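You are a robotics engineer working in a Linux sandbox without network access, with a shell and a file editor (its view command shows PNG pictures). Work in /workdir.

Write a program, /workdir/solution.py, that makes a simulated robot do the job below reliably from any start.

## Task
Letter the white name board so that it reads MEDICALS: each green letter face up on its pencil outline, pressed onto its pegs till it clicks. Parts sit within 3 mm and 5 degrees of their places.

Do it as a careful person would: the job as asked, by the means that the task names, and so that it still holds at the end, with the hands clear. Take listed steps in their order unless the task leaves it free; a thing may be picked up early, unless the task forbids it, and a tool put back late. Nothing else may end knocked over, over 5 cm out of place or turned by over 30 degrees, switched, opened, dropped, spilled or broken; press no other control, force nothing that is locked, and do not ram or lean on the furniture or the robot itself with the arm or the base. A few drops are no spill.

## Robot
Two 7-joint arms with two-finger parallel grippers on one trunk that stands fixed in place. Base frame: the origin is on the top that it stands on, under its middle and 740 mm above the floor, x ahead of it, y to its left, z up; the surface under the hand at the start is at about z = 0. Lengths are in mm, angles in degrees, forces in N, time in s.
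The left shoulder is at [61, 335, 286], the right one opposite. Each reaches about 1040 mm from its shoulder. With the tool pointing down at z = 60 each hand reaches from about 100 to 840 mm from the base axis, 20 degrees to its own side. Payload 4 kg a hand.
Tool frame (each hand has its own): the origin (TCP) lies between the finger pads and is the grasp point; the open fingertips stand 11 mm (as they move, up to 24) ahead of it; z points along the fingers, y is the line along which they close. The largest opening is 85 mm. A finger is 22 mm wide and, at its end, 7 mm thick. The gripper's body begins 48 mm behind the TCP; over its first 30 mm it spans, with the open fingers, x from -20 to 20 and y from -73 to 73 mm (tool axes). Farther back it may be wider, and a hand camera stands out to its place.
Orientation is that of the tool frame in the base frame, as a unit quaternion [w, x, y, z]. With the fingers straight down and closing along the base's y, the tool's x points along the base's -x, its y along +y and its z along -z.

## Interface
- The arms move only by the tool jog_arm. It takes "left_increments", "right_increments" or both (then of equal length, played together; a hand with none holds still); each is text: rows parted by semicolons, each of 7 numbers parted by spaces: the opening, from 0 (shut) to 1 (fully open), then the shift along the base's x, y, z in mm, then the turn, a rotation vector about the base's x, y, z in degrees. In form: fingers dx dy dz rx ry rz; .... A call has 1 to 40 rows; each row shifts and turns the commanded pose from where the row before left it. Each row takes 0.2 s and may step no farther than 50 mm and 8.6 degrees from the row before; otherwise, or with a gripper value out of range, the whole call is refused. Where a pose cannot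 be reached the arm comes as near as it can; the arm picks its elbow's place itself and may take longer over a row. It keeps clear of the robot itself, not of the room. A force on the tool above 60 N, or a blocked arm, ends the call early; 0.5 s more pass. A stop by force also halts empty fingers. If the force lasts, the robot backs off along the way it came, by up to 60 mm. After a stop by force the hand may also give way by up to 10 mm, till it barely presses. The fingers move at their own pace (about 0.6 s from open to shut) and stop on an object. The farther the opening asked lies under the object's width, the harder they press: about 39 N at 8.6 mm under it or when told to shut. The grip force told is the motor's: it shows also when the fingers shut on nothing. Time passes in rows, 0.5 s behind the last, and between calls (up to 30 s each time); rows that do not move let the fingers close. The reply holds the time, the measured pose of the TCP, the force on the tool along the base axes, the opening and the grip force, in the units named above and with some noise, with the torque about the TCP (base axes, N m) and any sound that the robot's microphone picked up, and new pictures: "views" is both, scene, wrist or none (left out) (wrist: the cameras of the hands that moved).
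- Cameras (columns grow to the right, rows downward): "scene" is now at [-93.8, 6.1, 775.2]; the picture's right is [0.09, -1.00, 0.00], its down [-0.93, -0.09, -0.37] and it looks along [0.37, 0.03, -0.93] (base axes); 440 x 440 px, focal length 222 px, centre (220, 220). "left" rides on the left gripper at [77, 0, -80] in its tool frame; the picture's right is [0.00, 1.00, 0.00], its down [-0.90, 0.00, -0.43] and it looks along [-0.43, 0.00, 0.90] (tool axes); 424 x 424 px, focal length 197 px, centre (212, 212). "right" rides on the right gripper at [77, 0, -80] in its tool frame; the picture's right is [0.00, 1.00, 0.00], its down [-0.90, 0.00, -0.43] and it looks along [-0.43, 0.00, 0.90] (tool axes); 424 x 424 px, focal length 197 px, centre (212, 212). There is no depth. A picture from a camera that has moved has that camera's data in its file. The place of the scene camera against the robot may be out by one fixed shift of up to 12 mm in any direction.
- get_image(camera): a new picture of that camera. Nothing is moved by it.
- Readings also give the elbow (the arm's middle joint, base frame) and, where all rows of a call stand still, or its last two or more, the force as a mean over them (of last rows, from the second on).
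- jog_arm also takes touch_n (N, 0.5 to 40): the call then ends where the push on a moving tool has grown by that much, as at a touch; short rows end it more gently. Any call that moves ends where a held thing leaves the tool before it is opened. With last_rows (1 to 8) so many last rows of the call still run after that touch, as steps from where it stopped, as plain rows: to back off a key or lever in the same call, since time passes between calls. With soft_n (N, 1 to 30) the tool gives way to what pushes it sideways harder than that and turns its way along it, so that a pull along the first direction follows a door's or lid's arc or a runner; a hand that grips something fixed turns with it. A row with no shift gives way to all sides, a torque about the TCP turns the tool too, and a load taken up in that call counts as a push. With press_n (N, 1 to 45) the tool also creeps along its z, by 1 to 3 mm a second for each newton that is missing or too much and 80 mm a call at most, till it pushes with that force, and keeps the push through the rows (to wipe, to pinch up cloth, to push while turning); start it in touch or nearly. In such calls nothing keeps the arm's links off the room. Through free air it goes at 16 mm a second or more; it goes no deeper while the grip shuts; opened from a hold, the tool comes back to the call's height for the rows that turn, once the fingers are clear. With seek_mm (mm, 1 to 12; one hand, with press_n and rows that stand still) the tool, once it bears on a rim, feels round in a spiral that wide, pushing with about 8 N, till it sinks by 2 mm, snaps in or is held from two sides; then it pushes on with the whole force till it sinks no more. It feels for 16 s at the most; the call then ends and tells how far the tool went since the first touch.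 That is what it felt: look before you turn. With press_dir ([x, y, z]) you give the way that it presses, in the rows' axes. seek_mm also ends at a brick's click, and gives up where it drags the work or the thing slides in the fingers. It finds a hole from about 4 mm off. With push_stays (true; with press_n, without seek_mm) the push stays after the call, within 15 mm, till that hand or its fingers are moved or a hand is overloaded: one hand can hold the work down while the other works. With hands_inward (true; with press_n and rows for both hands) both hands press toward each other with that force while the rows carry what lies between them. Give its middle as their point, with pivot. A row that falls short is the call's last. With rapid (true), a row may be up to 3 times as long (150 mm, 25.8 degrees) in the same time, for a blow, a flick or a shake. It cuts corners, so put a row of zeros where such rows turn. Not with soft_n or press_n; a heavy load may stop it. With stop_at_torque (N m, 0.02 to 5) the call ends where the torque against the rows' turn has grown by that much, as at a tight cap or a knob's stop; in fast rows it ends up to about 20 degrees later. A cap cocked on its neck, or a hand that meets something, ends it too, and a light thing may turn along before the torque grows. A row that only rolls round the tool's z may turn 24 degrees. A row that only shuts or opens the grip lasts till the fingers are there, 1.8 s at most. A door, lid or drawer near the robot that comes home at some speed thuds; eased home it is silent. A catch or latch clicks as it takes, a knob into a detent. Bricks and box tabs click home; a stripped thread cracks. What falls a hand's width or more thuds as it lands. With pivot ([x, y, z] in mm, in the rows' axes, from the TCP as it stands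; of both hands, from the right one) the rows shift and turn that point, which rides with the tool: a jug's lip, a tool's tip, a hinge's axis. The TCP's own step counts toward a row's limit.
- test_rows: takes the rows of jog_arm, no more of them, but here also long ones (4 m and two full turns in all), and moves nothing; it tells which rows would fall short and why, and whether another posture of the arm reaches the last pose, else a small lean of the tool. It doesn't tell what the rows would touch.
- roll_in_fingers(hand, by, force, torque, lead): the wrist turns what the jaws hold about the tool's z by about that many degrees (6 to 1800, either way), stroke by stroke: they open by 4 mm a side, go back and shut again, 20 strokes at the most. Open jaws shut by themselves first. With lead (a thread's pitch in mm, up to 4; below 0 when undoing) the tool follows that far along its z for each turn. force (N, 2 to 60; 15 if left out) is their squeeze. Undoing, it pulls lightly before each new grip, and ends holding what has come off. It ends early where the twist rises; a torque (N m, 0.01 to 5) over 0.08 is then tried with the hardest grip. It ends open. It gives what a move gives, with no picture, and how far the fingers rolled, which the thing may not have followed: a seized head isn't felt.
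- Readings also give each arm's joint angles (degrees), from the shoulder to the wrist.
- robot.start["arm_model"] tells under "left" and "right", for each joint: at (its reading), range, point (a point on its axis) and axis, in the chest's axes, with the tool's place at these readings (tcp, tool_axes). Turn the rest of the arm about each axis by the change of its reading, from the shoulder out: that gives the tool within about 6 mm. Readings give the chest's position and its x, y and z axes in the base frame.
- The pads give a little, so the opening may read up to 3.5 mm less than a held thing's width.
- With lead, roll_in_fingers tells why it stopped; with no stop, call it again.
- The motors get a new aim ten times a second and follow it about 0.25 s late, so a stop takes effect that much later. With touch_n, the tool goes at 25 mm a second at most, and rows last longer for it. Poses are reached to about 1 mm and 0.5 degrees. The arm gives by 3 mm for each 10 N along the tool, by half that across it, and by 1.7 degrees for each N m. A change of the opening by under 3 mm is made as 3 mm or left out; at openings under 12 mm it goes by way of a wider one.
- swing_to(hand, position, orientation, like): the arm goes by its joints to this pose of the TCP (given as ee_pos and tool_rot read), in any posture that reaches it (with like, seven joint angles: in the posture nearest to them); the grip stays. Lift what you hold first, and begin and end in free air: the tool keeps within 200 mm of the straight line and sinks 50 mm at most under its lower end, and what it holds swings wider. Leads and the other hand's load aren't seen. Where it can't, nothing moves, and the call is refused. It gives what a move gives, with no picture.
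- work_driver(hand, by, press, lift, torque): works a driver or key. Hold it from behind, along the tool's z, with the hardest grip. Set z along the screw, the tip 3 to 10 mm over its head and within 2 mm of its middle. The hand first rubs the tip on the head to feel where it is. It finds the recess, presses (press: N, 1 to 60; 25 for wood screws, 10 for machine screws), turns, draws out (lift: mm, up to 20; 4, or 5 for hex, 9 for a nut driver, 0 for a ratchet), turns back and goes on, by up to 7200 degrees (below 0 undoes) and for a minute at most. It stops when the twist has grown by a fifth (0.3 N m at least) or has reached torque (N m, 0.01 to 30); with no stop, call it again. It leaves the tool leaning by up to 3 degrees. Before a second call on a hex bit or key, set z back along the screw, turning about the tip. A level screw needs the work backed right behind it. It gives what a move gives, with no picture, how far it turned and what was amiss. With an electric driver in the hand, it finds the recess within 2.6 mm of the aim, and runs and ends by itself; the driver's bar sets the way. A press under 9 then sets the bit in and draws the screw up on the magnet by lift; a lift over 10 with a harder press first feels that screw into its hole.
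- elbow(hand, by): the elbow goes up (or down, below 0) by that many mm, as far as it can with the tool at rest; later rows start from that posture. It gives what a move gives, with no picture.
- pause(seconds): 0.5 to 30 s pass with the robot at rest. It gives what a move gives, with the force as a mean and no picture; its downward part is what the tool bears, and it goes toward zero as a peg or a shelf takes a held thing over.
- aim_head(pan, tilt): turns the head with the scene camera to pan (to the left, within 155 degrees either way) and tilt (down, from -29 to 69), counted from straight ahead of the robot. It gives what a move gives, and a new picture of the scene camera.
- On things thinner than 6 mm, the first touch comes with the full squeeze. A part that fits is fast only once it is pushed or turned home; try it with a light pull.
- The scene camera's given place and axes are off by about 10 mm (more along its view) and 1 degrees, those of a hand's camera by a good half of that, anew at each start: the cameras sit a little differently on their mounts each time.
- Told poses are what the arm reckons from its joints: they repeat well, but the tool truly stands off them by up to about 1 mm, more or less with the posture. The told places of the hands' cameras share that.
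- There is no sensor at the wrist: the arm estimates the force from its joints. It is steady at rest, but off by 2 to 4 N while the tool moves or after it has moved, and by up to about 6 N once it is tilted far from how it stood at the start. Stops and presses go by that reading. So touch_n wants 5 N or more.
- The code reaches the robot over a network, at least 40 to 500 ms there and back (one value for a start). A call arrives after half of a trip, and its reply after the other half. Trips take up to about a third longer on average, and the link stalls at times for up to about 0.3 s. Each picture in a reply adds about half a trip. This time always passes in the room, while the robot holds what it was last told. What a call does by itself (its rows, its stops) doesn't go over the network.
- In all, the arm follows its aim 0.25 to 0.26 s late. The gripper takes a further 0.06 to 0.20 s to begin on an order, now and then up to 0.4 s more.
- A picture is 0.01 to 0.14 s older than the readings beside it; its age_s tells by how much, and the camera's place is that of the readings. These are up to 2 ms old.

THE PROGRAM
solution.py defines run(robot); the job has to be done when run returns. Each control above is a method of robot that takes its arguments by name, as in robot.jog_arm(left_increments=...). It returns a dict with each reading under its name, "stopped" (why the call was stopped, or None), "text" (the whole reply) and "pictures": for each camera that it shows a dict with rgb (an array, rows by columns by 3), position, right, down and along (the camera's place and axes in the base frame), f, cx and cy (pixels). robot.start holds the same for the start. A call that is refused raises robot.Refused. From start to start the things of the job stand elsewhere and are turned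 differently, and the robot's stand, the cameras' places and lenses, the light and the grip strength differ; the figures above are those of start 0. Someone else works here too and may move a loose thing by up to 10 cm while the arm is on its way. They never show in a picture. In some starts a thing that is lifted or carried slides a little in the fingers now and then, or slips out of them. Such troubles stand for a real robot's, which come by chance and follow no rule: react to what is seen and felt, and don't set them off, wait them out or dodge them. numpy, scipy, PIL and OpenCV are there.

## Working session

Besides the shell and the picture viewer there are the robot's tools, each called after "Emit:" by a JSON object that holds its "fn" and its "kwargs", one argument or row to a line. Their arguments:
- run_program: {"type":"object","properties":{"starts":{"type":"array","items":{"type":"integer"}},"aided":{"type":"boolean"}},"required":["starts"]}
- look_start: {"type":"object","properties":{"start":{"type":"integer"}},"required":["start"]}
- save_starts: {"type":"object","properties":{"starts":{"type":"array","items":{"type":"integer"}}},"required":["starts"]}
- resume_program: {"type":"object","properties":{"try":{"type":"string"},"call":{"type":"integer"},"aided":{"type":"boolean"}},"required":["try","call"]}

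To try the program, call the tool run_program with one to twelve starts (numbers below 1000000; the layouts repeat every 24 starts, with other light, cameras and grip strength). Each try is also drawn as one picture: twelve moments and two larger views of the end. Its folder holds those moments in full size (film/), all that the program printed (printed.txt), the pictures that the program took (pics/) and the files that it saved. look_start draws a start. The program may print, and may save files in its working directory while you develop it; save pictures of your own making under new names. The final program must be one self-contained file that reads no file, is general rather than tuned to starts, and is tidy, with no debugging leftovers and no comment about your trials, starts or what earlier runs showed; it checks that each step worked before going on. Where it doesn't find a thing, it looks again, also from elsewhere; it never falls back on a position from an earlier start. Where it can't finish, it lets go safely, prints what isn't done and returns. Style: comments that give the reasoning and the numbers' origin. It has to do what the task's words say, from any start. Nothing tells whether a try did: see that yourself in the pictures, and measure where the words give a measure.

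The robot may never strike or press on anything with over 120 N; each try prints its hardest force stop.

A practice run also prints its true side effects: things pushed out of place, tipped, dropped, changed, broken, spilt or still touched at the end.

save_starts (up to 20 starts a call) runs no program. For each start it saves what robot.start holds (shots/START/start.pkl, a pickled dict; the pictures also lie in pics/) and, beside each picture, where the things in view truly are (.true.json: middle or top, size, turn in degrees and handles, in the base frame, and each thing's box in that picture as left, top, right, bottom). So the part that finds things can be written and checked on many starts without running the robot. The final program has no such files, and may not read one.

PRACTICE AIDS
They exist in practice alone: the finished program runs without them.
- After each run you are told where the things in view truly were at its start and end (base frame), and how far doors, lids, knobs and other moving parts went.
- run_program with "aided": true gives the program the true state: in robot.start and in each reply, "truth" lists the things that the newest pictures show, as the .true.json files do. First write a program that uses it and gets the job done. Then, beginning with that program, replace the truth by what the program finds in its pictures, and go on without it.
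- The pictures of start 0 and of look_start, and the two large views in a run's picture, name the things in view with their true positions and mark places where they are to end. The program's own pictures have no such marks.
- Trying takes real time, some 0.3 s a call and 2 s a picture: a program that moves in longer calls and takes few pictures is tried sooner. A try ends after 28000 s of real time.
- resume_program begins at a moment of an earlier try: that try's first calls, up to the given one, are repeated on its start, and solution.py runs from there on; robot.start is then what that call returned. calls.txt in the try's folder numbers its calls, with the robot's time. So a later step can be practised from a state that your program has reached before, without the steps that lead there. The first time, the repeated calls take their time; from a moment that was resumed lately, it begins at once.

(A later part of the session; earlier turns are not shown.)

```bash
cd /workdir; ls; wc -l dev/src/*.py dev/*.py; cat dev/src/a_geometry.py dev/src/b_vision.py
```

```text
dev
pics
runs
shots
solution.py
start0
   162 dev/src/a_geometry.py
   129 dev/src/b_vision.py
   311 dev/src/c_find.py
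   183 dev/src/d_arm.py
    60 dev/src/e_grips.py
   379 dev/src/f_job.py
  1224 dev/all.py
    37 dev/avg.py
    30 dev/ba.py
    58 dev/ba2.py
    35 dev/base.py
    21 dev/col.py
    19 dev/dbg.py
    37 dev/debug.py
    23 dev/e1.py
    20 dev/e2.py
    51 dev/e3.py
    22 dev/kin.py
    13 dev/list.py
    13 dev/load.py
    10 dev/mont.py
    41 dev/poly.py
    17 dev/rect.py
    11 dev/showlog.py
     9 dev/t.py
    12 dev/t1.py
    18 dev/t2.py
     9 dev/t3.py
    25 dev/t4.py
    27 dev/t5.py
    13 dev/t6.py
    16 dev/t7.py
    22 dev/x1.py
  3057 total
"""Letter the name board MEDICALS.

The scene camera finds the board and whatever is green. Each hand calibrates its own camera on the
board, then reads the letters by their shape. A letter is gripped by its edges, measured in the
fingers against the board's markings in one and the same picture, lowered onto its pegs and pressed
till it clicks. A letter that lies on its side, or that no hand can take straight to its place, is
first set down on a free spot of the table.

Lengths are in mm, angles in degrees, forces in N. A pose is a 4 x 4 matrix.
"""
import itertools
from collections import Counter, namedtuple

import cv2
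import numpy as np
from numpy.linalg import inv, norm
from scipy.optimize import least_squares
from scipy.spatial.transform import Rotation


# ---------------------------------------------------------------- poses

def shift(x=0.0, y=0.0, z=0.0):
    pose = np.eye(4)
    pose[:3, 3] = x, y, z
    return pose


def turn(axis, angle):
    i, j = {"x": (1, 2), "y": (2, 0), "z": (0, 1)}[axis]
    c, s = np.cos(np.radians(angle)), np.sin(np.radians(angle))
    pose = np.eye(4)
    pose[i, i], pose[i, j], pose[j, i], pose[j, j] = c, -s, s, c
    return pose


def nudge(six):
    """The pose of a shift and a rotation vector."""
    pose = shift(*six[:3])
    pose[:3, :3] = Rotation.from_rotvec(six[3:], degrees=True).as_matrix()
    return pose


def step_between(start, end):
    """Shift and rotation vector, in base axes, that lead from one pose to another."""
    spin = Rotation.from_matrix(end[:3, :3] @ start[:3, :3].T).as_rotvec(degrees=True)
    return np.r_[end[:3, 3] - start[:3, 3], spin]


def carry(pose, points):
    return np.asarray(points, float) @ pose[:3, :3].T + pose[:3, 3]


def bearing(vector):
    return np.degrees(np.arctan2(vector[1], vector[0]))


def lean(pose):
    """Angle of a pose's z axis from the vertical."""
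    return np.degrees(np.arccos(np.clip(pose[2, 2], -1, 1)))


def wrap(angle):
    return (angle + 180) % 360 - 180


def at_height(points, z):
    points = np.asarray(points, float)
    return np.concatenate([points, np.full_like(points[..., :1], z)], -1)


def grid(xs, ys, z):
    """Points of a level plane, as a picture whose rows go with y and whose columns go with x."""
    return at_height(np.stack(np.meshgrid(xs, ys), -1), z)


def pointing(heading, tilt):
    """Tool axes, fingers down, with the hand camera toward heading; tilt raises the camera's side."""
    return turn("z", heading) @ turn("x", 180) @ turn("y", tilt)


# ---------------------------------------------------------------- the board and its letters
# The shapes are measured off the board, in rectified close-ups of its pencil outlines. A letter's
# frame has its origin in the middle of its back, x along the writing and z toward its face; the
# board's frame has the same axes, in the middle of its top.

WORD = "MEDICALS"
THICK = 16.0                 # of a letter
BOARD_TOP = 18.0             # above the table
BOARD_HALF = (235.0, 70.0)
BAND_HALF = (228.0, 63.0)    # middle line of the green border
PEG_HIGH = 7.0
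PENCIL_INSET = 0.27          # the pencil line runs this far inside a letter's edge
PLACE_X = dict(zip(WORD, (-169, -111, -58, -16.5, 23.5, 77, 129, 175)))
PLACE_Y = -20.0


def mirrored(half, factor):
    return half + [(x * factor[0], y * factor[1]) for x, y in reversed(half)]


S_HALF = [(17.27, 18.6), (12.9, 22.95), (6.6, 25.9), (-0.5, 26.95), (-7.8, 25.65), (-14.1, 22.1),
          (-18.25, 17.05), (-19.85, 10.95), (-18.4, 3.9), (-14, -0.8), (-7.85, -3.7), (0.1, -5.95),
          (5.6, -7.6), (8.2, -9.2), (8.1, -12.15), (4.65, -14.7), (-0.45, -15.6), (-4.7, -14.6),
          (-8.2, -12.26)]

# Outer rings run anticlockwise and holes clockwise, so the letter is always on the left.
OUTLINES = {
    "M": [mirrored([(0, -18.5), (4.15, -18.5), (14.3, 8.9), (14.4, -26.7), (25.6, -26.7),
                    (25.6, 26.7), (11.2, 26.7), (0, -3.15)], (-1, 1))],
    "E": [mirrored([(-18.7, -26.7), (18.7, -26.7), (18.7, -15.5), (-7.55, -15.5), (-7.55, -5),
                    (14.7, -5)], (1, -1))],
    "D": [mirrored([(-21.65, -26.7), (-1.4, -26.7), (3.5, -25.9), (9.1, -23.7), (14.4, -19.3),
                    (18.35, -13.7), (20.7, -7.6), (21.85, 0)], (1, -1)),
          mirrored([(-10.45, 15.5), (-2.5, 15.5), (2.35, 14.55), (6.6, 11.3), (9.35, 6.6),
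                    (10.7, 0)], (1, -1))],
    "I": [mirrored([(6, -26.7), (6, 26.7)], (-1, 1))],
    "C": [mirrored([(-10.2, 0), (-8.95, 6.3), (-6.25, 11.2), (-2, 14.5), (3.2, 15.6), (8.05, 13.9),
                    (12.2, 10.05), (20.85, 16.6), (17, 21.3), (10.95, 25.05), (4.6, 26.8),
                    (-2.1, 26.35), (-8.4, 23.8), (-13.35, 19.9), (-17.5, 14.7), (-20.2, 7.7),
                    (-21.35, 0)], (1, -1))],
    "A": [mirrored([(8.9, -16.65), (12.35, -26.7), (24.45, -26.7), (6.75, 26.7)], (-1, 1)),
          [(5.6, -6.87), (-5.6, -6.87), (0, 10.2)]],
    "L": [[(-17.5, -26.7), (17.5, -26.7), (17.5, -15.5), (-6.4, -15.5), (-6.4, 26.7),
           (-17.5, 26.7)]],
    "S": [S_HALF + [(-x, -y) for x, y in S_HALF]],
}

# Points on a line or an edge that a picture can show, each with its normal. Layer names the colour
# measure; width is that of a dark line, or 0 for an edge whose colour lies behind the normal.
Marks = namedtuple("Marks", "points normals layer width")


def marks_along(rings, spacing, z, layer, width=0.0, outset=0.0):
    points, normals = [], []
    for ring in rings:
        for a, b in zip(np.array(ring, float), np.roll(ring, -1, axis=0)):
            length = norm(b - a)
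            if length < 2:
                continue
            along = (b - a) / length
            normal = np.array([along[1], -along[0]])
            # Blur rounds the corners, so the points keep 1.2 mm away from them.
            count = max(1, round((length - 2.4) / spacing))
            for s in 1.2 + (length - 2.4) * (np.arange(count) + 0.5) / count:
                points.append(a + s * along + outset * normal)
                normals.append(normal)
    return Marks(at_height(points, z), at_height(normals, 0), layer, width)


def place_of(name):
    return shift(PLACE_X[name], PLACE_Y)


FACES = {name: marks_along(OUTLINES[name], 1.5, THICK, "green", outset=PENCIL_INSET)
         for name in WORD}
PENCIL = {name: marks_along([np.add(ring, (PLACE_X[name], PLACE_Y)) for ring in OUTLINES[name]],
                            3.0, 0, "light", 0.5) for name in WORD}
CORNERS = [(-1, -1), (1, -1), (1, 1), (-1, 1)]
BAND = marks_along([np.multiply(BAND_HALF, CORNERS)], 4.0, 0, "light", 3.0)
RIM = marks_along([np.multiply(BOARD_HALF, CORNERS)], 3.0, 0, None).points


# ---------------------------------------------------------------- measuring in pictures

class View:
    """A picture with its camera. The mount corrects the camera's told pose."""

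    def __init__(self, picture, mount=np.eye(4)):
        r, g, b = cv2.split(picture["rgb"].astype(np.float32))
        # Red is the channel in which the green border and the blue table are darkest.
        self.layers = {"light": r, "green": g - (r + b) / 2, "red": r - (g + b) / 2,
                       "blue": (b - r) / (b + r + 10), "grey": (r + g + b) / 3}
        axes = np.stack([picture["right"], picture["down"], picture["along"]], 1)
        self.told = shift(*picture["position"])
        self.told[:3, :3] = Rotation.from_matrix(axes).as_matrix()
        self.mount = mount
        self.focal = picture["f"]
        self.centre = np.array([picture["cx"], picture["cy"]]) - 0.5

    @property
    def camera(self):
        return self.told @ self.mount

    def pixels(self, points):
        seen = carry(inv(self.camera), points)
        return seen[..., :2] / np.maximum(seen[..., 2:], 1.0) * self.focal + self.centre

    def sample(self, layer, points):
        """A layer's values at a 2D array of points; NaN outside the picture."""
        where = self.pixels(points).astype(np.float32)
        return cv2.remap(self.layers[layer], where[..., 0], where[..., 1], cv2.INTER_LINEAR,
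                         borderValue=np.nan)

    def clear(self, points):
        """Which points a hand camera shows above its fingers, or between them when they are open."""
        across, down = np.moveaxis(self.pixels(points) - self.centre, -1, 0) / self.focal
        between = (np.abs(across) < 0.22) & (down < 0.6)
        return (np.abs(across) < 1.05) & (down > -1.05) & ((down < 0.09) | between)

    def onto(self, points, z):
        """Where the lines of sight through points meet the level z."""
        eye = self.camera[:3, 3]
        return eye + (points - eye) * (z - eye[2]) / (points[..., 2:] - eye[2])


# Where marks were found: the marks' own points, the pixels, and the normals in the picture.
# Shown is the sum of the squared x parts of the normals of all marks that weren't hidden.
Trace = namedtuple("Trace", "points normals pixels across shown")


def trace(view, pose, marks, reach):
    """Look for each mark along its normal, up to reach mm from where the pose puts it."""
    here = view.pixels(carry(pose, marks.points))
    tangents = np.cross(marks.normals, (0, 0, 1))
    along = view.pixels(carry(pose, marks.points + tangents)) - here
    across = along[:, ::-1] * (1, -1) / (norm(along, axis=1, keepdims=True) + 1e-9)
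    pixel = max(norm(carry(inv(view.camera) @ pose, marks.points), axis=1).min(), 100) / view.focal
    pitch = pixel / 4
    # The profile is compared half a line's width plus the blur to either side of each spot.
    side = round((marks.width / 2 + (2.0 if marks.width else 1.0) * pixel) / pitch)
    count = round(reach / pitch) + side
    offsets = np.arange(-count - side, count + side + 1) * pitch
    spots = carry(pose, marks.points[:, None] + marks.normals[:, None] * offsets[:, None])
    profile = view.sample(marks.layer, spots)
    before, middle, after = profile[:, :-2 * side], profile[:, side:-side], profile[:, 2 * side:]
    offsets = offsets[side:-side]
    if marks.width:
        # A line is darker than both of its sides, which are alike; that rules out plain edges.
        white = np.maximum(before, after) + 30
        response = ((before + after) / 2 - middle) / white
        merit = response - np.abs(before - after) / white
        least = 0.15 if marks.width > 1 else 0.025
    else:
        response = merit = before - after
        least = 5.0 if marks.layer == "green" else 15.0
    response, merit = np.nan_to_num(response), np.nan_to_num(merit)
    merit = merit * (np.abs(offsets) <= reach) * (1 - 0.4 * (offsets / reach) ** 2)
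    best, rows = merit.argmax(1), np.arange(len(merit))
    near = np.abs(np.arange(len(offsets)) - best[:, None]) <= 1.5 * side
    weight = np.clip(response - 0.4 * response[rows, best, None], 0, None) * near
    offset = weight @ offsets / (weight.sum(1) + 1e-9)
    # Fingers and letters are far darker in red than the board, even in the hand's shadow.
    shown = np.isfinite(profile).all(1)
    if marks.layer != "green":
        shown &= view.sample("light", carry(pose, marks.points)[None])[0] > 30
        shown &= np.nan_to_num(view.sample("light", spots)).max(1) > 70
    found = shown & (merit[rows, best] > least)
    pixels = view.pixels(carry(pose, marks.points + marks.normals * offset[:, None]))
    return Trace(marks.points[found], marks.normals[found], pixels[found], across[found],
                 (marks.normals[shown, 0] ** 2).sum())


def misses(view, pose, traces, swell=0.0):
    """Distances in pixels between the marks, moved outward by swell, and where they were found."""
    return np.concatenate([
        ((view.pixels(carry(pose, t.points + swell * t.normals)) - t.pixels) * t.across).sum(1)
        for t in traces])


def solve(errors, spread, first):
    """Parameters that make pixel errors small, given how far from 0 each is expected to be.

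    Neighbouring marks err alike, so each counts as good to half a pixel only. The Cauchy loss
    lets stray marks go, and also an expectation that the picture clearly contradicts.
    """
    spread = np.array(spread, float)
    result = least_squares(lambda x: np.r_[errors(x * spread) / 0.5, x], first / spread,
                           loss="cauchy", max_nfev=25)
    return result.x * spread


def fit(view, pose, all_marks, spread, reaches):
    """Refine a pose on a picture, in rounds of ever shorter reach.

    Spread gives the expected error of the pose in its own axes, and that of the edges' swell (blur
    and exposure move all edges of a thing outward or inward alike). Returns the pose, and for the
    marks the share that lie right and the share and amount of those that fix the pose along x.
    """
    found, x = pose, np.zeros(7)
    for reach in reaches:
        traces = [trace(view, found, marks, reach) for marks in all_marks]
        x = solve(lambda x: misses(view, pose @ nudge(x[:6]), traces, x[6]), spread, x)
        found = pose @ nudge(x[:6])
    right = np.abs(misses(view, found, traces, x[6])) < 0.8
    firm = (np.concatenate([t.normals for t in traces])[right, 0] ** 2).sum()
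    return Fit(found, right.sum() / sum(len(marks.points) for marks in all_marks),
               firm / (sum(t.shown for t in traces) + 1), firm)


Fit = namedtuple("Fit", "pose share share_x firm_x")
```

```bash
cd /workdir; cat dev/src/c_find.py
```

```text
# ---------------------------------------------------------------- finding the board

def table_seen(view, points):
    """Where the blue table shows. Its blueness is 0.04 to 0.19; white things stay below 0."""
    return (view.sample("blue", points) > 0.03) & (view.sample("grey", points) > 45)


def guess_board(view, middle, span):
    """The board's pose to about 5 mm, within span of middle, or None.

    A model of a white board with red writing along its top, ringed by table, is tried at all
    places and headings. Whatever is dark or out of the picture counts neither for nor against.
    """
    cell, half = 5.0, 55
    steps = np.arange(-span - half * cell, span + half * cell + 1, cell)
    points = grid(middle[0] + steps, middle[1] + steps, BOARD_TOP)
    table = table_seen(view, points)
    light = view.sample("light", points)
    white = ((light > 110) & ~table).astype(np.float32) - table
    red = np.nan_to_num(np.clip(view.sample("red", points) / (light + 20) * 3 - 0.3, 0, 1))
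    local = grid(*[np.arange(-half, half + 1) * cell] * 2, 0)
    best = (0.0, None)
    for heading in range(0, 360, 3):
        x, y, _ = np.moveaxis(carry(turn("z", -heading), local), -1, 0)
        out = np.maximum(np.abs(x) - BOARD_HALF[0], np.abs(y) - BOARD_HALF[1])
        inside, ring = out < 0, (out > 0) & (out < 30)
        writing = (np.abs(x) < 137) & (y > 15) & (y < 48)
        shape = inside / inside.sum() - ring / ring.sum()
        paint = writing / writing.sum() - 2 * (inside & ~writing) / inside.sum()
        score = (cv2.matchTemplate(white, shape.astype(np.float32), cv2.TM_CCORR) / 2
                 + cv2.matchTemplate(red, paint.astype(np.float32), cv2.TM_CCORR))
        _, top, _, (column, row) = cv2.minMaxLoc(score)
        if top > best[0]:
            best = (top, shift(*points[row + half, column + half]) @ turn("z", heading))
    guess_board.score = best[0]
    return best[1] if best[0] > 0.6 else None


def fit_board(view, pose, marks, rough):
    """The board as this picture shows it, or None if its markings aren't near the given pose."""
    starts = [pose]
    if rough:
        # Only the border is far enough from other lines for a wide search. With its ends out of
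        # the picture it says nothing about the place along the board, so several are tried.
        pose = fit(view, pose, [BAND], (8, 8, 6, 1, 1, 2, 0.01), (14, 8, 4)).pose
        starts = [pose @ shift(x) for x in range(-21, 22, 7)]
    best = max((fit(view, start, marks, (3, 3, 2, 0.4, 0.4, 1, 0.1), (5, 3, 2)) for start in starts),
               key=lambda found: found.firm_x)
    fit_board.last = best
    return best.pose if best.share_x > 0.55 and best.firm_x > 20 else None


def calibrate(views, poses, marks):
    """The camera's mount and the board's pose from views of it, each with its own fitted pose.

    The board lies level at a known height. Seen from several headings and places, only the true
    mount makes it stand still. Also returns the largest disagreement in mm that is left.
    """
    traces = [[trace(view, pose, m, 2) for m in marks] for view, pose in zip(views, poses)]
    start = level(poses[0], BOARD_TOP)

    def errors(x):
        for view in views:
            view.mount = nudge(x[:6])
        board = start @ nudge((x[6], x[7], 0, 0, 0, x[8]))
        return [misses(view, board, t) for view, t in zip(views, traces)]

    spread = np.array((10, 10, 10, 2, 2, 2, 20, 20, 3), float)
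    x = least_squares(lambda x: np.r_[np.concatenate(errors(x * spread)), x], np.zeros(9),
                      loss="soft_l1").x * spread
    x = solve(lambda x: np.concatenate(errors(x)), spread, x)
    worst = max(np.percentile(np.abs(e), 80) for e in errors(x))
    return nudge(x[:6]), start @ nudge((x[6], x[7], 0, 0, 0, x[8])), worst


def level(pose, z):
    return shift(*pose[:2, 3], z) @ turn("z", bearing(pose[:, 0]))


def learn_writing(views, poses):
    """Marks on the edges of the board's red writing, which no letter ever covers."""
    cell = 0.5
    points = grid(np.arange(-200, 200, cell), np.arange(10, 56, cell), 0)
    total = weights = 1e-9
    for view, pose in zip(views, poses):
        spots = carry(pose, points)
        light = view.sample("light", spots)
        # Near views count most; fingers in the way are dark.
        weight = (light > 70) * (200 / norm(spots - view.camera[:3, 3], axis=-1)) ** 6
        total = total + weight * np.nan_to_num(view.sample("red", spots))
        weights = weights + weight
    red = cv2.GaussianBlur(total / weights, (0, 0), 1.0)
    edge = (np.percentile(red, 97) + np.percentile(red, 30)) / 2
    down, right = np.gradient(red, cell)
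    slope = np.hypot(right, down) + 1e-9
    away = (red - edge) / slope
    rows, columns = np.nonzero((np.abs(away) < cell / 2) & (slope > 0.3 * edge))
    rows, columns = rows[::5], columns[::5]
    normals = at_height(-np.stack([right, down], -1) / slope[..., None], 0)[rows, columns]
    return Marks(points[rows, columns] + normals * away[rows, columns, None], normals, "red", 0.0)


# ---------------------------------------------------------------- finding the letters

CELL = 2.0   # of the rectified pictures in which letters are read
KEYS = [(name, heading) for name in WORD for heading in range(0, 360, 6)]


def stencil(name, heading):
    """A letter's face on 40 x 40 cells, with zero mean and unit length, for correlation."""
    fine = np.zeros((320, 320), np.uint8)
    rings = [carry(turn("z", heading), at_height(ring, 0))[:, :2] for ring in OUTLINES[name]]
    cv2.fillPoly(fine, [np.round(ring * 8 / CELL + 159.5).astype(np.int32) for ring in rings], 255)
    face = cv2.resize(fine, (40, 40), interpolation=cv2.INTER_AREA).ravel().astype(np.float32)
    return (face - face.mean()) / norm(face - face.mean())


STENCILS = np.array([stencil(*key) for key in KEYS])


def green_patches(view, points, cell, board):
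    """The middles of the green patches of about a letter's size among a grid of points."""
    green = np.nan_to_num(view.sample("green", points))
    mask = (green > 6) & (green > 0.16 * view.sample("grey", points))
    # Yellow passes that test, and so do the board's own sides.
    mask &= view.sample("red", points) < 0
    mask &= (off_board(board, view.onto(points, 0)) > 3) | (off_board(board, points) < -10)
    # 5 mm drops the board's border (3 mm) and keeps the letters' strokes (11 mm).
    size = int(5 / cell) + 1
    mask = cv2.morphologyEx(mask.astype(np.uint8), cv2.MORPH_OPEN, np.ones((size, size)))
    count, labels, stats, _ = cv2.connectedComponentsWithStats(mask)
    return [points[labels == k].mean(0) for k in range(1, count)
            if 250 < stats[k, cv2.CC_STAT_AREA] * cell ** 2 < 9000]


def off_board(board, points):
    """How far points lie outside the board's outline; below 0 inside."""
    return (np.abs(carry(inv(board), points)[..., :2]) - BOARD_HALF).max(-1)


def match_letters(view, plane, names):
    """For each name its likeness and best pose, its back on a plane near that plane's origin."""
    steps = (np.arange(60) - 29.5) * CELL
    green = np.nan_to_num(view.sample("green", carry(plane, grid(steps, steps, THICK))))
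    # Faces are more than twice as green as the letters' sides.
    face = np.clip(green / max(np.percentile(green[15:45, 15:45], 93), 10), 0.3, 0.7)
    windows = np.lib.stride_tricks.sliding_window_view(face, (40, 40)).reshape(-1, 1600)
    windows = windows - windows.mean(1, keepdims=True)
    likeness = windows @ STENCILS.T / (norm(windows, axis=1, keepdims=True) + 1e-3)
    matches = []
    for name in names:
        own = likeness * [key[0] == name for key in KEYS]
        window, k = np.unravel_index(own.argmax(), own.shape)
        row, column = divmod(window, 21)
        pose = shift((column - 10) * CELL, (row - 10) * CELL) @ turn("z", KEYS[k][1])
        matches.append((own.max(), name, plane @ pose))
    return sorted(matches, key=lambda match: -match[0])


FLAT = (3, 3, 0.7, 0.3, 0.3, 4, 0.2)   # expected errors of a letter that lies on the table
ASKEW = (3, 3, 4, 6, 6, 4, 0.2)        # and of one that may lean on something


def fit_letter(view, name, pose, spread):
    """The letter's exact pose, or None if its outline isn't near the given one."""
    found = fit(view, pose, [FACES[name]], spread, (5, 3, 2, 2))
    fit_letter.last = found
    return found.pose if found.share > 0.7 else None


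def fit_lying(view, name, pose):
    """As fit_letter, for a loose letter; one on the table is known to be level with it."""
    if pose[2, 3] > 4:
        return fit_letter(view, name, pose, ASKEW)
    pose = fit_letter(view, name, pose, FLAT)
    if pose is None or abs(pose[2, 3]) > 4 or lean(pose) > 5:
        return pose
    face = view.onto(carry(pose, (0, 0, THICK)), THICK)
    return shift(*face[:2]) @ turn("z", bearing(pose[:, 0]))


def read_bar(view, plane, former):
    """The pose of the I, face up or on its side, if the patch at the plane's origin is a bar.

    Where the picture can't tell to which side the face of a lying I looks, a former pose decides.
    """
    steps = np.arange(-50.0, 51)
    points = carry(plane, grid(steps, steps, 14))
    green = view.sample("green", points)
    table = view.sample("grey", points)[table_seen(view, points)]
    if np.isnan(green[15:-15, 15:-15]).any() or table.size < 500:
        table = view.sample("grey", points)[15:-15, 15:-15]
    green = cv2.GaussianBlur(np.nan_to_num(green), (0, 0), 1.0)
    floor = min(0.55 * np.median(green[47:54, 47:54]), 0.4 * np.nanmedian(table))
    labels = cv2.connectedComponents((green > max(floor, 4)).astype(np.uint8))[1]
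    if not labels[50, 50]:
        return None
    cells = np.argwhere(labels == labels[50, 50])[:, ::-1].astype(np.float32) - 50
    middle, size, angle = cv2.minAreaRect(cells)
    width, length = sorted(size)
    if not (48 < length < 72 and 10 < width < 38 and len(cells) > 0.78 * width * length):
        return None
    # The bar's frame has x across it, toward the camera.
    bar = plane @ shift(*middle) @ turn("z", angle if size[0] < size[1] else angle + 90)
    if carry(inv(bar), view.camera[:3, 3])[0] < 0:
        bar = bar @ turn("z", 180)
    eye = carry(inv(bar), view.camera[:3, 3] - (0, 0, 14))
    slant = np.abs(eye[:2]) / eye[2]
    if width > 22 + THICK * slant[0] or length > 60 + THICK * slant[1]:
        return None
    # The edges far from the camera are those of the top; the near ones may belong to the sides.
    bar = bar @ shift(-width / 2, np.sign(eye[1]) * (27 - length / 2))

    def greenness(x, z):
        return np.mean(view.sample("green", carry(bar, grid([x], np.arange(-18.0, 19), z))))

    # A face that looks up is 0.6 to 1 times as green as the table is bright, a side 0.35 at most.
    top = greenness(6.5, 14)
    if top > 0.45 * np.nanmedian(table):
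        return fit_lying(view, "I", bar @ shift(6.5))
    if slant[0] > 0.35:
        facing = greenness(THICK, 6.5) > 1.1 * top
    else:
        facing = former is None or former[:3, 2] @ bar[:3, 0] > 0
    return (bar @ shift(THICK / 2, 0, 6.5) @ turn("z", 0 if facing else 180) @ turn("y", 90)
            @ shift(z=-THICK / 2))


def read_patch(view, plane, former):
    """The name and pose of the letter that lies on a plane at its origin, or twice None."""
    pose = read_bar(view, plane, former)
    if pose is not None:
        return "I", pose
    for likeness, name, pose in match_letters(view, plane, WORD.replace("I", ""))[:2]:
        if likeness > 0.55:
            pose = fit_lying(view, name, pose)
            if pose is not None:
                return name, pose
    return None, None


def read_letters(view, board, names, known):
    """The poses of those of the named letters that a hand camera's picture shows well."""
    eye = view.camera[:3, 3]
    steps = np.arange(-330, 331, CELL)
    ahead = view.onto(eye + view.camera[:3, 2], THICK)
    points = grid(ahead[0] + steps, ahead[1] + steps, THICK)
    seated = [carry(board @ place_of(name), (0, 0, THICK)) for name in WORD if name not in names]
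    found = {}
    for middle in green_patches(view, points, CELL, board):
        # Beyond 450 mm a stroke is under 5 pixels wide; at a flat angle the sides hide the gaps.
        if norm(middle - eye) > min(450, 2 * (eye[2] - THICK)):
            continue
        raised = view.onto(middle, BOARD_TOP + THICK)
        if any(norm(raised - seat) < 20 for seat in seated):
            continue
        # A letter that has slipped from the fingers may lie on the board, askew on its pegs.
        planes = [shift(*middle[:2], 0)] if off_board(board, middle) > 0 else []
        if off_board(board, raised) < 15:
            planes.append(shift(*raised[:2], BOARD_TOP))
        for plane in planes:
            name, pose = read_patch(view, plane, known.get("I"))
            # A part of a letter can pass for another letter, so all around it has to show.
            if name and view.clear(carry(pose, FACES[name].points * (1.2, 1.1, 1))).all():
                found[name] = pose
                break
    return {name: pose for name, pose in found.items() if name in names}


# ---------------------------------------------------------------- the room

class Room:
    """A map of where any picture has shown bare table, and of the distances to everything else."""

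    CELL = 10.0
    POINTS = grid(np.arange(-200, 1300, CELL), np.arange(-1000, 1200, CELL), 0)

    def __init__(self):
        self.seen = np.zeros(self.POINTS.shape[:2], np.uint8)
        self.maps = {}

    def note(self, view, board, on_hand):
        eye = view.camera[:3, 3]
        trusted = norm(self.POINTS - eye, axis=-1) < 2.3 * eye[2]
        if on_hand:
            # The fingers, in the lower half of the picture, have a blue sheen.
            trusted &= view.pixels(self.POINTS)[..., 1] < view.centre[1]
        self.seen |= cv2.medianBlur((table_seen(view, self.POINTS) & trusted).astype(np.uint8), 3)
        # Only the largest piece is the table; a window may be blue as well.
        _, labels, stats, _ = cv2.connectedComponentsWithStats(self.seen, connectivity=4)
        if len(stats) < 2:
            return
        bare = (labels == 1 + stats[1:, cv2.CC_STAT_AREA].argmax()).astype(np.uint8)
        table = cv2.fillConvexPoly(0 * bare, cv2.convexHull(cv2.findNonZero(bare)), 1)
        # The small things on the table are under 50 mm high. What is over 170 mm across both ways,
        # other than the board, may be a wall or stand tall.
        taken = 1 - bare
        if board is not None:
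            taken[off_board(board, self.POINTS) < 25] = 0
        tall = cv2.morphologyEx(taken, cv2.MORPH_OPEN, np.ones((17, 17)))
        for name, free in (("low", bare), ("tall", 1 - tall), ("edge", table)):
            self.maps[name] = self.CELL * (cv2.distanceTransform(free, cv2.DIST_L2, 5)
                                           - cv2.distanceTransform(1 - free, cv2.DIST_L2, 5))

    def gap(self, name, points):
        """Distance to the nearest "low" thing, "tall" thing or table "edge"; below 0 beyond it."""
        where = np.round((np.asarray(points)[..., :2] - self.POINTS[0, 0, :2]) / self.CELL)
        where = np.clip(where.astype(int), 0, np.subtract(self.seen.shape[::-1], 1))
        return self.maps[name][where[..., 1], where[..., 0]]
```

```bash
cd /workdir; cat dev/src/d_arm.py dev/src/e_grips.py
```

```text
# ---------------------------------------------------------------- the arms

class Trouble(Exception):
    """A step didn't work; the job lets go safely, looks again and plans anew."""


SHOULDER = np.array([60.0, 330.0, 286.0])   # the left one; the right arm is the mirror image
UPPER_ARM, FOREARM, HAND = 420.8, 314.4, 309.5   # from the arm model; HAND is wrist to TCP
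EYE, SIGHT = np.array([77.0, 0, -80]), np.array([-0.43, 0, 0.903])   # hand camera, in tool axes
FULL_OPENING = 85.0
TRAVEL_HEIGHT = 95.0   # of the TCP: the fingertips and a held letter then clear 50 mm high things
# Balls that fill the hand, in tool axes with their radii: knuckles, camera, body and wrist.
BALLS = np.array([(0, 50, -58, 23), (0, -50, -58, 23), (75, 30, -90, 20), (75, -30, -90, 20),
                  (0, 0, -120, 42), (0, 0, -200, 46), (0, 0, -305, 50)], float)
# The two arms' feet and the mast, as upright columns: x, y, radius, height.
COLUMNS = np.array([(60, 330, 52, 350), (60, -330, 52, 350), (0, 0, 40, 800)], float)


def ramp(value, fine, bad):
    """A cost that is 0 up to fine, 1 at bad, and grows on with the square."""
    return np.clip((value - fine) / (bad - fine), 0, None) ** 2


def tip_ahead(opening):
    """How far the fingertips stand ahead of the TCP: 24 mm when shut, 11 mm when fully open."""
    return 24 - 13 * (opening / FULL_OPENING) ** 2.8


class Arm:
    def __init__(self, robot, hand, room):
        self.robot, self.hand, self.room = robot, hand, room
        self.mirror = np.array([1.0, 1.0 if hand == "left" else -1.0, 1.0])
        self.shoulder = SHOULDER * self.mirror
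        self.reply = robot.start
        self.opening = FULL_OPENING
        self.mount = np.eye(4)
        self.calibrated = self.parked = False

    @property
    def pose(self):
        pose = shift(*self.reply[self.hand + "_ee_pos"])
        pose[:3, :3] = Rotation.from_quat(np.roll(self.reply[self.hand + "_tool_rot"], -1)).as_matrix()
        return pose

    @property
    def width(self):
        return self.reply[self.hand + "_grip_width"]

    def joints(self, pose):
        """The joint angles for a pose with the elbow straight up, or None if out of reach.

        An elbow over the line from shoulder to wrist stays away from the walls and the mast.
        """
        x_axis, _, z_axis, tcp = pose[:3].T * self.mirror
        wrist = tcp - HAND * z_axis - SHOULDER
        span = norm(wrist)
        if not UPPER_ARM - FOREARM < span < UPPER_ARM + FOREARM:
            return None
        at_shoulder = np.arccos((UPPER_ARM ** 2 + span ** 2 - FOREARM ** 2) / (2 * UPPER_ARM * span))
        at_wrist = np.arccos((FOREARM ** 2 + span ** 2 - UPPER_ARM ** 2) / (2 * FOREARM * span))
        q1 = -bearing(wrist)
        q2 = np.degrees(np.arccos(wrist[2] / span) - at_shoulder)
        q4 = np.degrees(at_shoulder + at_wrist)
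        forearm = (turn("z", -q1) @ turn("y", q2 + q4))[:3, :3]
        q5, q6 = bearing(z_axis @ forearm), np.degrees(np.arccos(np.clip(z_axis @ forearm[:, 2], -1, 1)))
        if abs(q5) > 100:
            q5, q6 = wrap(q5 + 180), -q6
        q7 = bearing(-x_axis @ forearm @ (turn("z", q5) @ turn("y", q6))[:3, :3])
        return np.array([q1, q2, 0.0, q4, q5, q6, q7])

    def crowding(self, pose):
        """The cost of the hand's nearness to the robot's own parts and to things in the room."""
        centres, radii = carry(pose, BALLS[:, :3]), BALLS[:, 3]
        bottoms = centres[:, 2] - radii
        apart = norm(centres[:, None, :2] - COLUMNS[:, :2], axis=-1) - radii[:, None] - COLUMNS[:, 2]
        own = np.maximum(apart, bottoms[:, None] - COLUMNS[:, 3]).min()
        if own < 5:
            return np.inf
        tall = np.where(bottoms < 300, self.room.gap("tall", centres), self.room.gap("edge", centres))
        low = np.where(bottoms < 50, self.room.gap("low", centres) - radii, np.inf)
        return (ramp(own, 40, 10) + min(ramp((tall - radii).min(), 30, 0), 12)
                + min(ramp(low.min(), 10, -15), 3))

    def strain(self, pose):
        """How awkward a pose is for this arm: about 0 if easy, some units if tight, or infinite."""
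        q = self.joints(pose)
        # The limits are 175 for the turning joints, 145 for the elbow and 117 for the wrist's bend.
        if q is None or abs(q[0]) > 150 or not 14 < q[3] < 142 or abs(q[5]) > 112 or abs(q[6]) > 162:
            return np.inf
        across = -pose[1, 3] * self.mirror[1]
        return (ramp(abs(q[6]), 60, 150) + ramp(q[3], 128, 141) + ramp(q[3], 45, 20)
                + ramp(abs(q[4]), 30, 90) + ramp(across, 0, 200) + self.crowding(pose))

    def jog(self, rows, **options):
        text = ";".join(" ".join(f"{value:.3f}" for value in (self.opening / FULL_OPENING, *row))
                        for row in rows)
        self.reply = self.robot.jog_arm(**{self.hand + "_increments": text}, **options)
        self.parked = False
        return self.reply["stopped"]

    def go(self, target, pace=25.0, **options):
        """Go straight to a pose, at pace mm a row. Returns why the move was stopped, if it was."""
        step = step_between(self.pose, target)
        count = int(np.clip(np.ceil(max(norm(step[:3]) / pace, norm(step[3:]) / 6)), 1, 39))
        return self.jog([step / count] * count + [np.zeros(6)], **options)

    def reach(self, target, pace=25.0, **options):
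        stopped = self.go(target, pace, **options)
        missed = step_between(self.pose, target)
        if stopped or norm(missed[:3]) > 4 or norm(missed[3:]) > 3:
            raise Trouble(f"the {self.hand} hand didn't get where it was sent")

    def rise(self, height=TRAVEL_HEIGHT):
        # After a push the commanded pose lies below the true one, so one move may not do.
        for _ in range(2):
            if self.pose[2, 3] < height - 5:
                self.go(shift(z=height - self.pose[2, 3]) @ self.pose, pace=15)

    def fingers(self, opening):
        self.opening = float(np.clip(opening, 0, FULL_OPENING))
        self.jog(np.zeros((4, 6)))

    def between(self, start, end, part):
        """About where a swing passes: it circles the shoulder, and the wrist never turns past its
        limit, where the camera faces the shoulder."""
        terms = []
        for pose in (start, end):
            out = pose[:3, 3] - self.shoulder
            heading = bearing(pose[:, 1]) + 90
            tilt = np.degrees(np.arcsin(np.clip(pose[2, 0], -1, 1)))
            terms.append(np.array([bearing(out), norm(out[:2]), pose[2, 3],
                                   wrap(heading - bearing(out)), tilt]))
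        around, radius, z, heading, tilt = terms[0] + part * (terms[1] - terms[0])
        return (shift(*self.shoulder[:2]) @ turn("z", around) @ shift(radius, 0, z)
                @ pointing(heading, tilt))

    def swing(self, target):
        """Go by the joints to a pose in free air. Tells whether the robot took the order."""
        joints = self.joints(target)
        if joints is None:
            return False
        try:
            self.reply = self.robot.swing_to(
                hand=self.hand, position=target[:3, 3].tolist(), like=joints.tolist(),
                orientation=np.roll(Rotation.from_matrix(target[:3, :3]).as_quat(), 1).tolist())
        except self.robot.Refused:
            return False
        self.parked = False
        if self.reply["stopped"]:
            raise Trouble(f"the {self.hand} arm was stopped on its way")
        return True

    def travel(self, target):
        """Swing to a pose, by way of a roomier one if the direct path is tight or refused."""
        self.rise()
        start = self.pose
        path = [self.between(start, target, part) for part in (0.2, 0.35, 0.5, 0.65, 0.8)]
        allowed = max(self.crowding(start), self.crowding(target)) + 0.5
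        if max(map(self.crowding, path)) <= allowed and self.swing(target):
            return
        stops = [(self.strain(pose) + np.hypot(x, y) / 300, pose)
                 for x, y in itertools.product(range(-120, 121, 60), repeat=2)
                 for pose in [shift(x, y, 30) @ path[2]]]
        self.swing(min(stops, key=lambda stop: stop[0])[1])
        if not self.swing(target):
            raise Trouble(f"the {self.hand} arm found no way")

    def park(self):
        """High up and straight ahead of the shoulder, or as near to that as is over the table."""
        if self.parked:
            return
        poses = [shift(*self.shoulder[:2]) @ turn("z", around) @ shift(360, 0, 470) @ pointing(0, 0)
                 for around in sorted(range(-60, 61, 5), key=abs)]
        self.rise()
        for pose in sorted(poses, key=lambda pose: -min(self.room.gap("edge", pose[:3, 3]), 130))[:4]:
            if self.swing(pose):
                break
        self.parked = True

    def look(self):
        return View(self.robot.get_image(camera=self.hand)["pictures"][self.hand], self.mount)


# ---------------------------------------------------------------- grips

# The point of a letter between the pads, the camera's heading there, the width between the pads,
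# and the cost of pressing the letter home in this grip (infinite: only fit for moving it about).
Grip = namedtuple("Grip", "x y heading width pressing")

# Across its height a letter is gripped where its top and bottom edges face each other, as near
# as can be to the middle between its two pegs. The fingers then stay out of the row of letters.
GRIP_X = {"M": 18, "E": -2, "D": -7, "I": 0, "C": 2.5, "A": -9, "L": -9, "S": 0}


def grips_of(name):
    grips = [Grip(GRIP_X[name], 0, heading, 54, 2 if name == "M" else 0) for heading in (0, 180)]
    if name == "M":
        # Its notches leave only the stems to grip that way, far from the middle. By its sides it
        # is held squarely, and the 13 mm to the E are enough for a finger.
        grips += [Grip(0, 0, heading, 52, 0) for heading in (90, 270)]
    for heading in range(15, 180, 15):
        u, v, _ = carry(turn("z", -heading), FACES[name].points).T
        for middle in sorted(range(-12, 13, 2), key=abs):
            under, beside = np.abs(u - middle) < 8, np.abs(u - middle) < 18
            low, high = v[beside].min(), v[beside].max()
            touches = u[under & (v < low + 0.5)], u[under & (v > high - 0.5)]
            # The two pads have to touch nearly opposite each other, or the letter twists out.
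            if all(map(len, touches)) and max(map(min, touches)) - min(map(max, touches)) < 7:
                x, y, _ = carry(turn("z", heading), (middle, (low + high) / 2, 0))
                grips += [Grip(x, y, heading + flip, high - low, np.inf) for flip in (0, 180)]
                break
    return grips


GRIPS = {name: grips_of(name) for name in WORD}
# The camera keeps 40 mm off the table down to a tilt of -30, the gripper's body up to 62.
TILTS = (0, 10, 20, -10, -20, -30, 32, 44, 54, 62)
STEEPEST_PRESS = 20
SLACK = 11.0   # by which the fingers are opened wider than a letter


def hold_for(grip, tilt, clearance):
    """The tool's pose in a letter's frame, with its fingertips that far above the letter's back."""
    sin, cos = np.sin(np.radians(tilt)), np.cos(np.radians(tilt))
    # A finger is 22 mm wide; tilted, it meets the letter with a corner that lies ahead of the TCP.
    height = clearance + tip_ahead(grip.width) * cos + 11 * abs(sin)
    return (shift(grip.x, grip.y, height) @ turn("z", grip.heading) @ shift(-9 * sin)
            @ pointing(0, tilt))


# The lying I is gripped by its ends at a tilt of -30 and set down, a quarter turn later, at 60.
# The TCP lies where a corner of the fingertips stays 2 mm above the table both times.
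ROLL_GRIP = Grip(0, 0, 0, 54, np.inf)
ROLL_HOLD = shift(-18.6, 0, 21.7) @ pointing(0, 60)

Plan = namedtuple("Plan", "cost arm name grip hold seat")


def seats_of(name):
    """A letter's place in the board's frame; the I and the S are the same upside down."""
    return [place_of(name) @ turn("z", flip) for flip in ((0, 180) if name in "IS" else (0,))]
```

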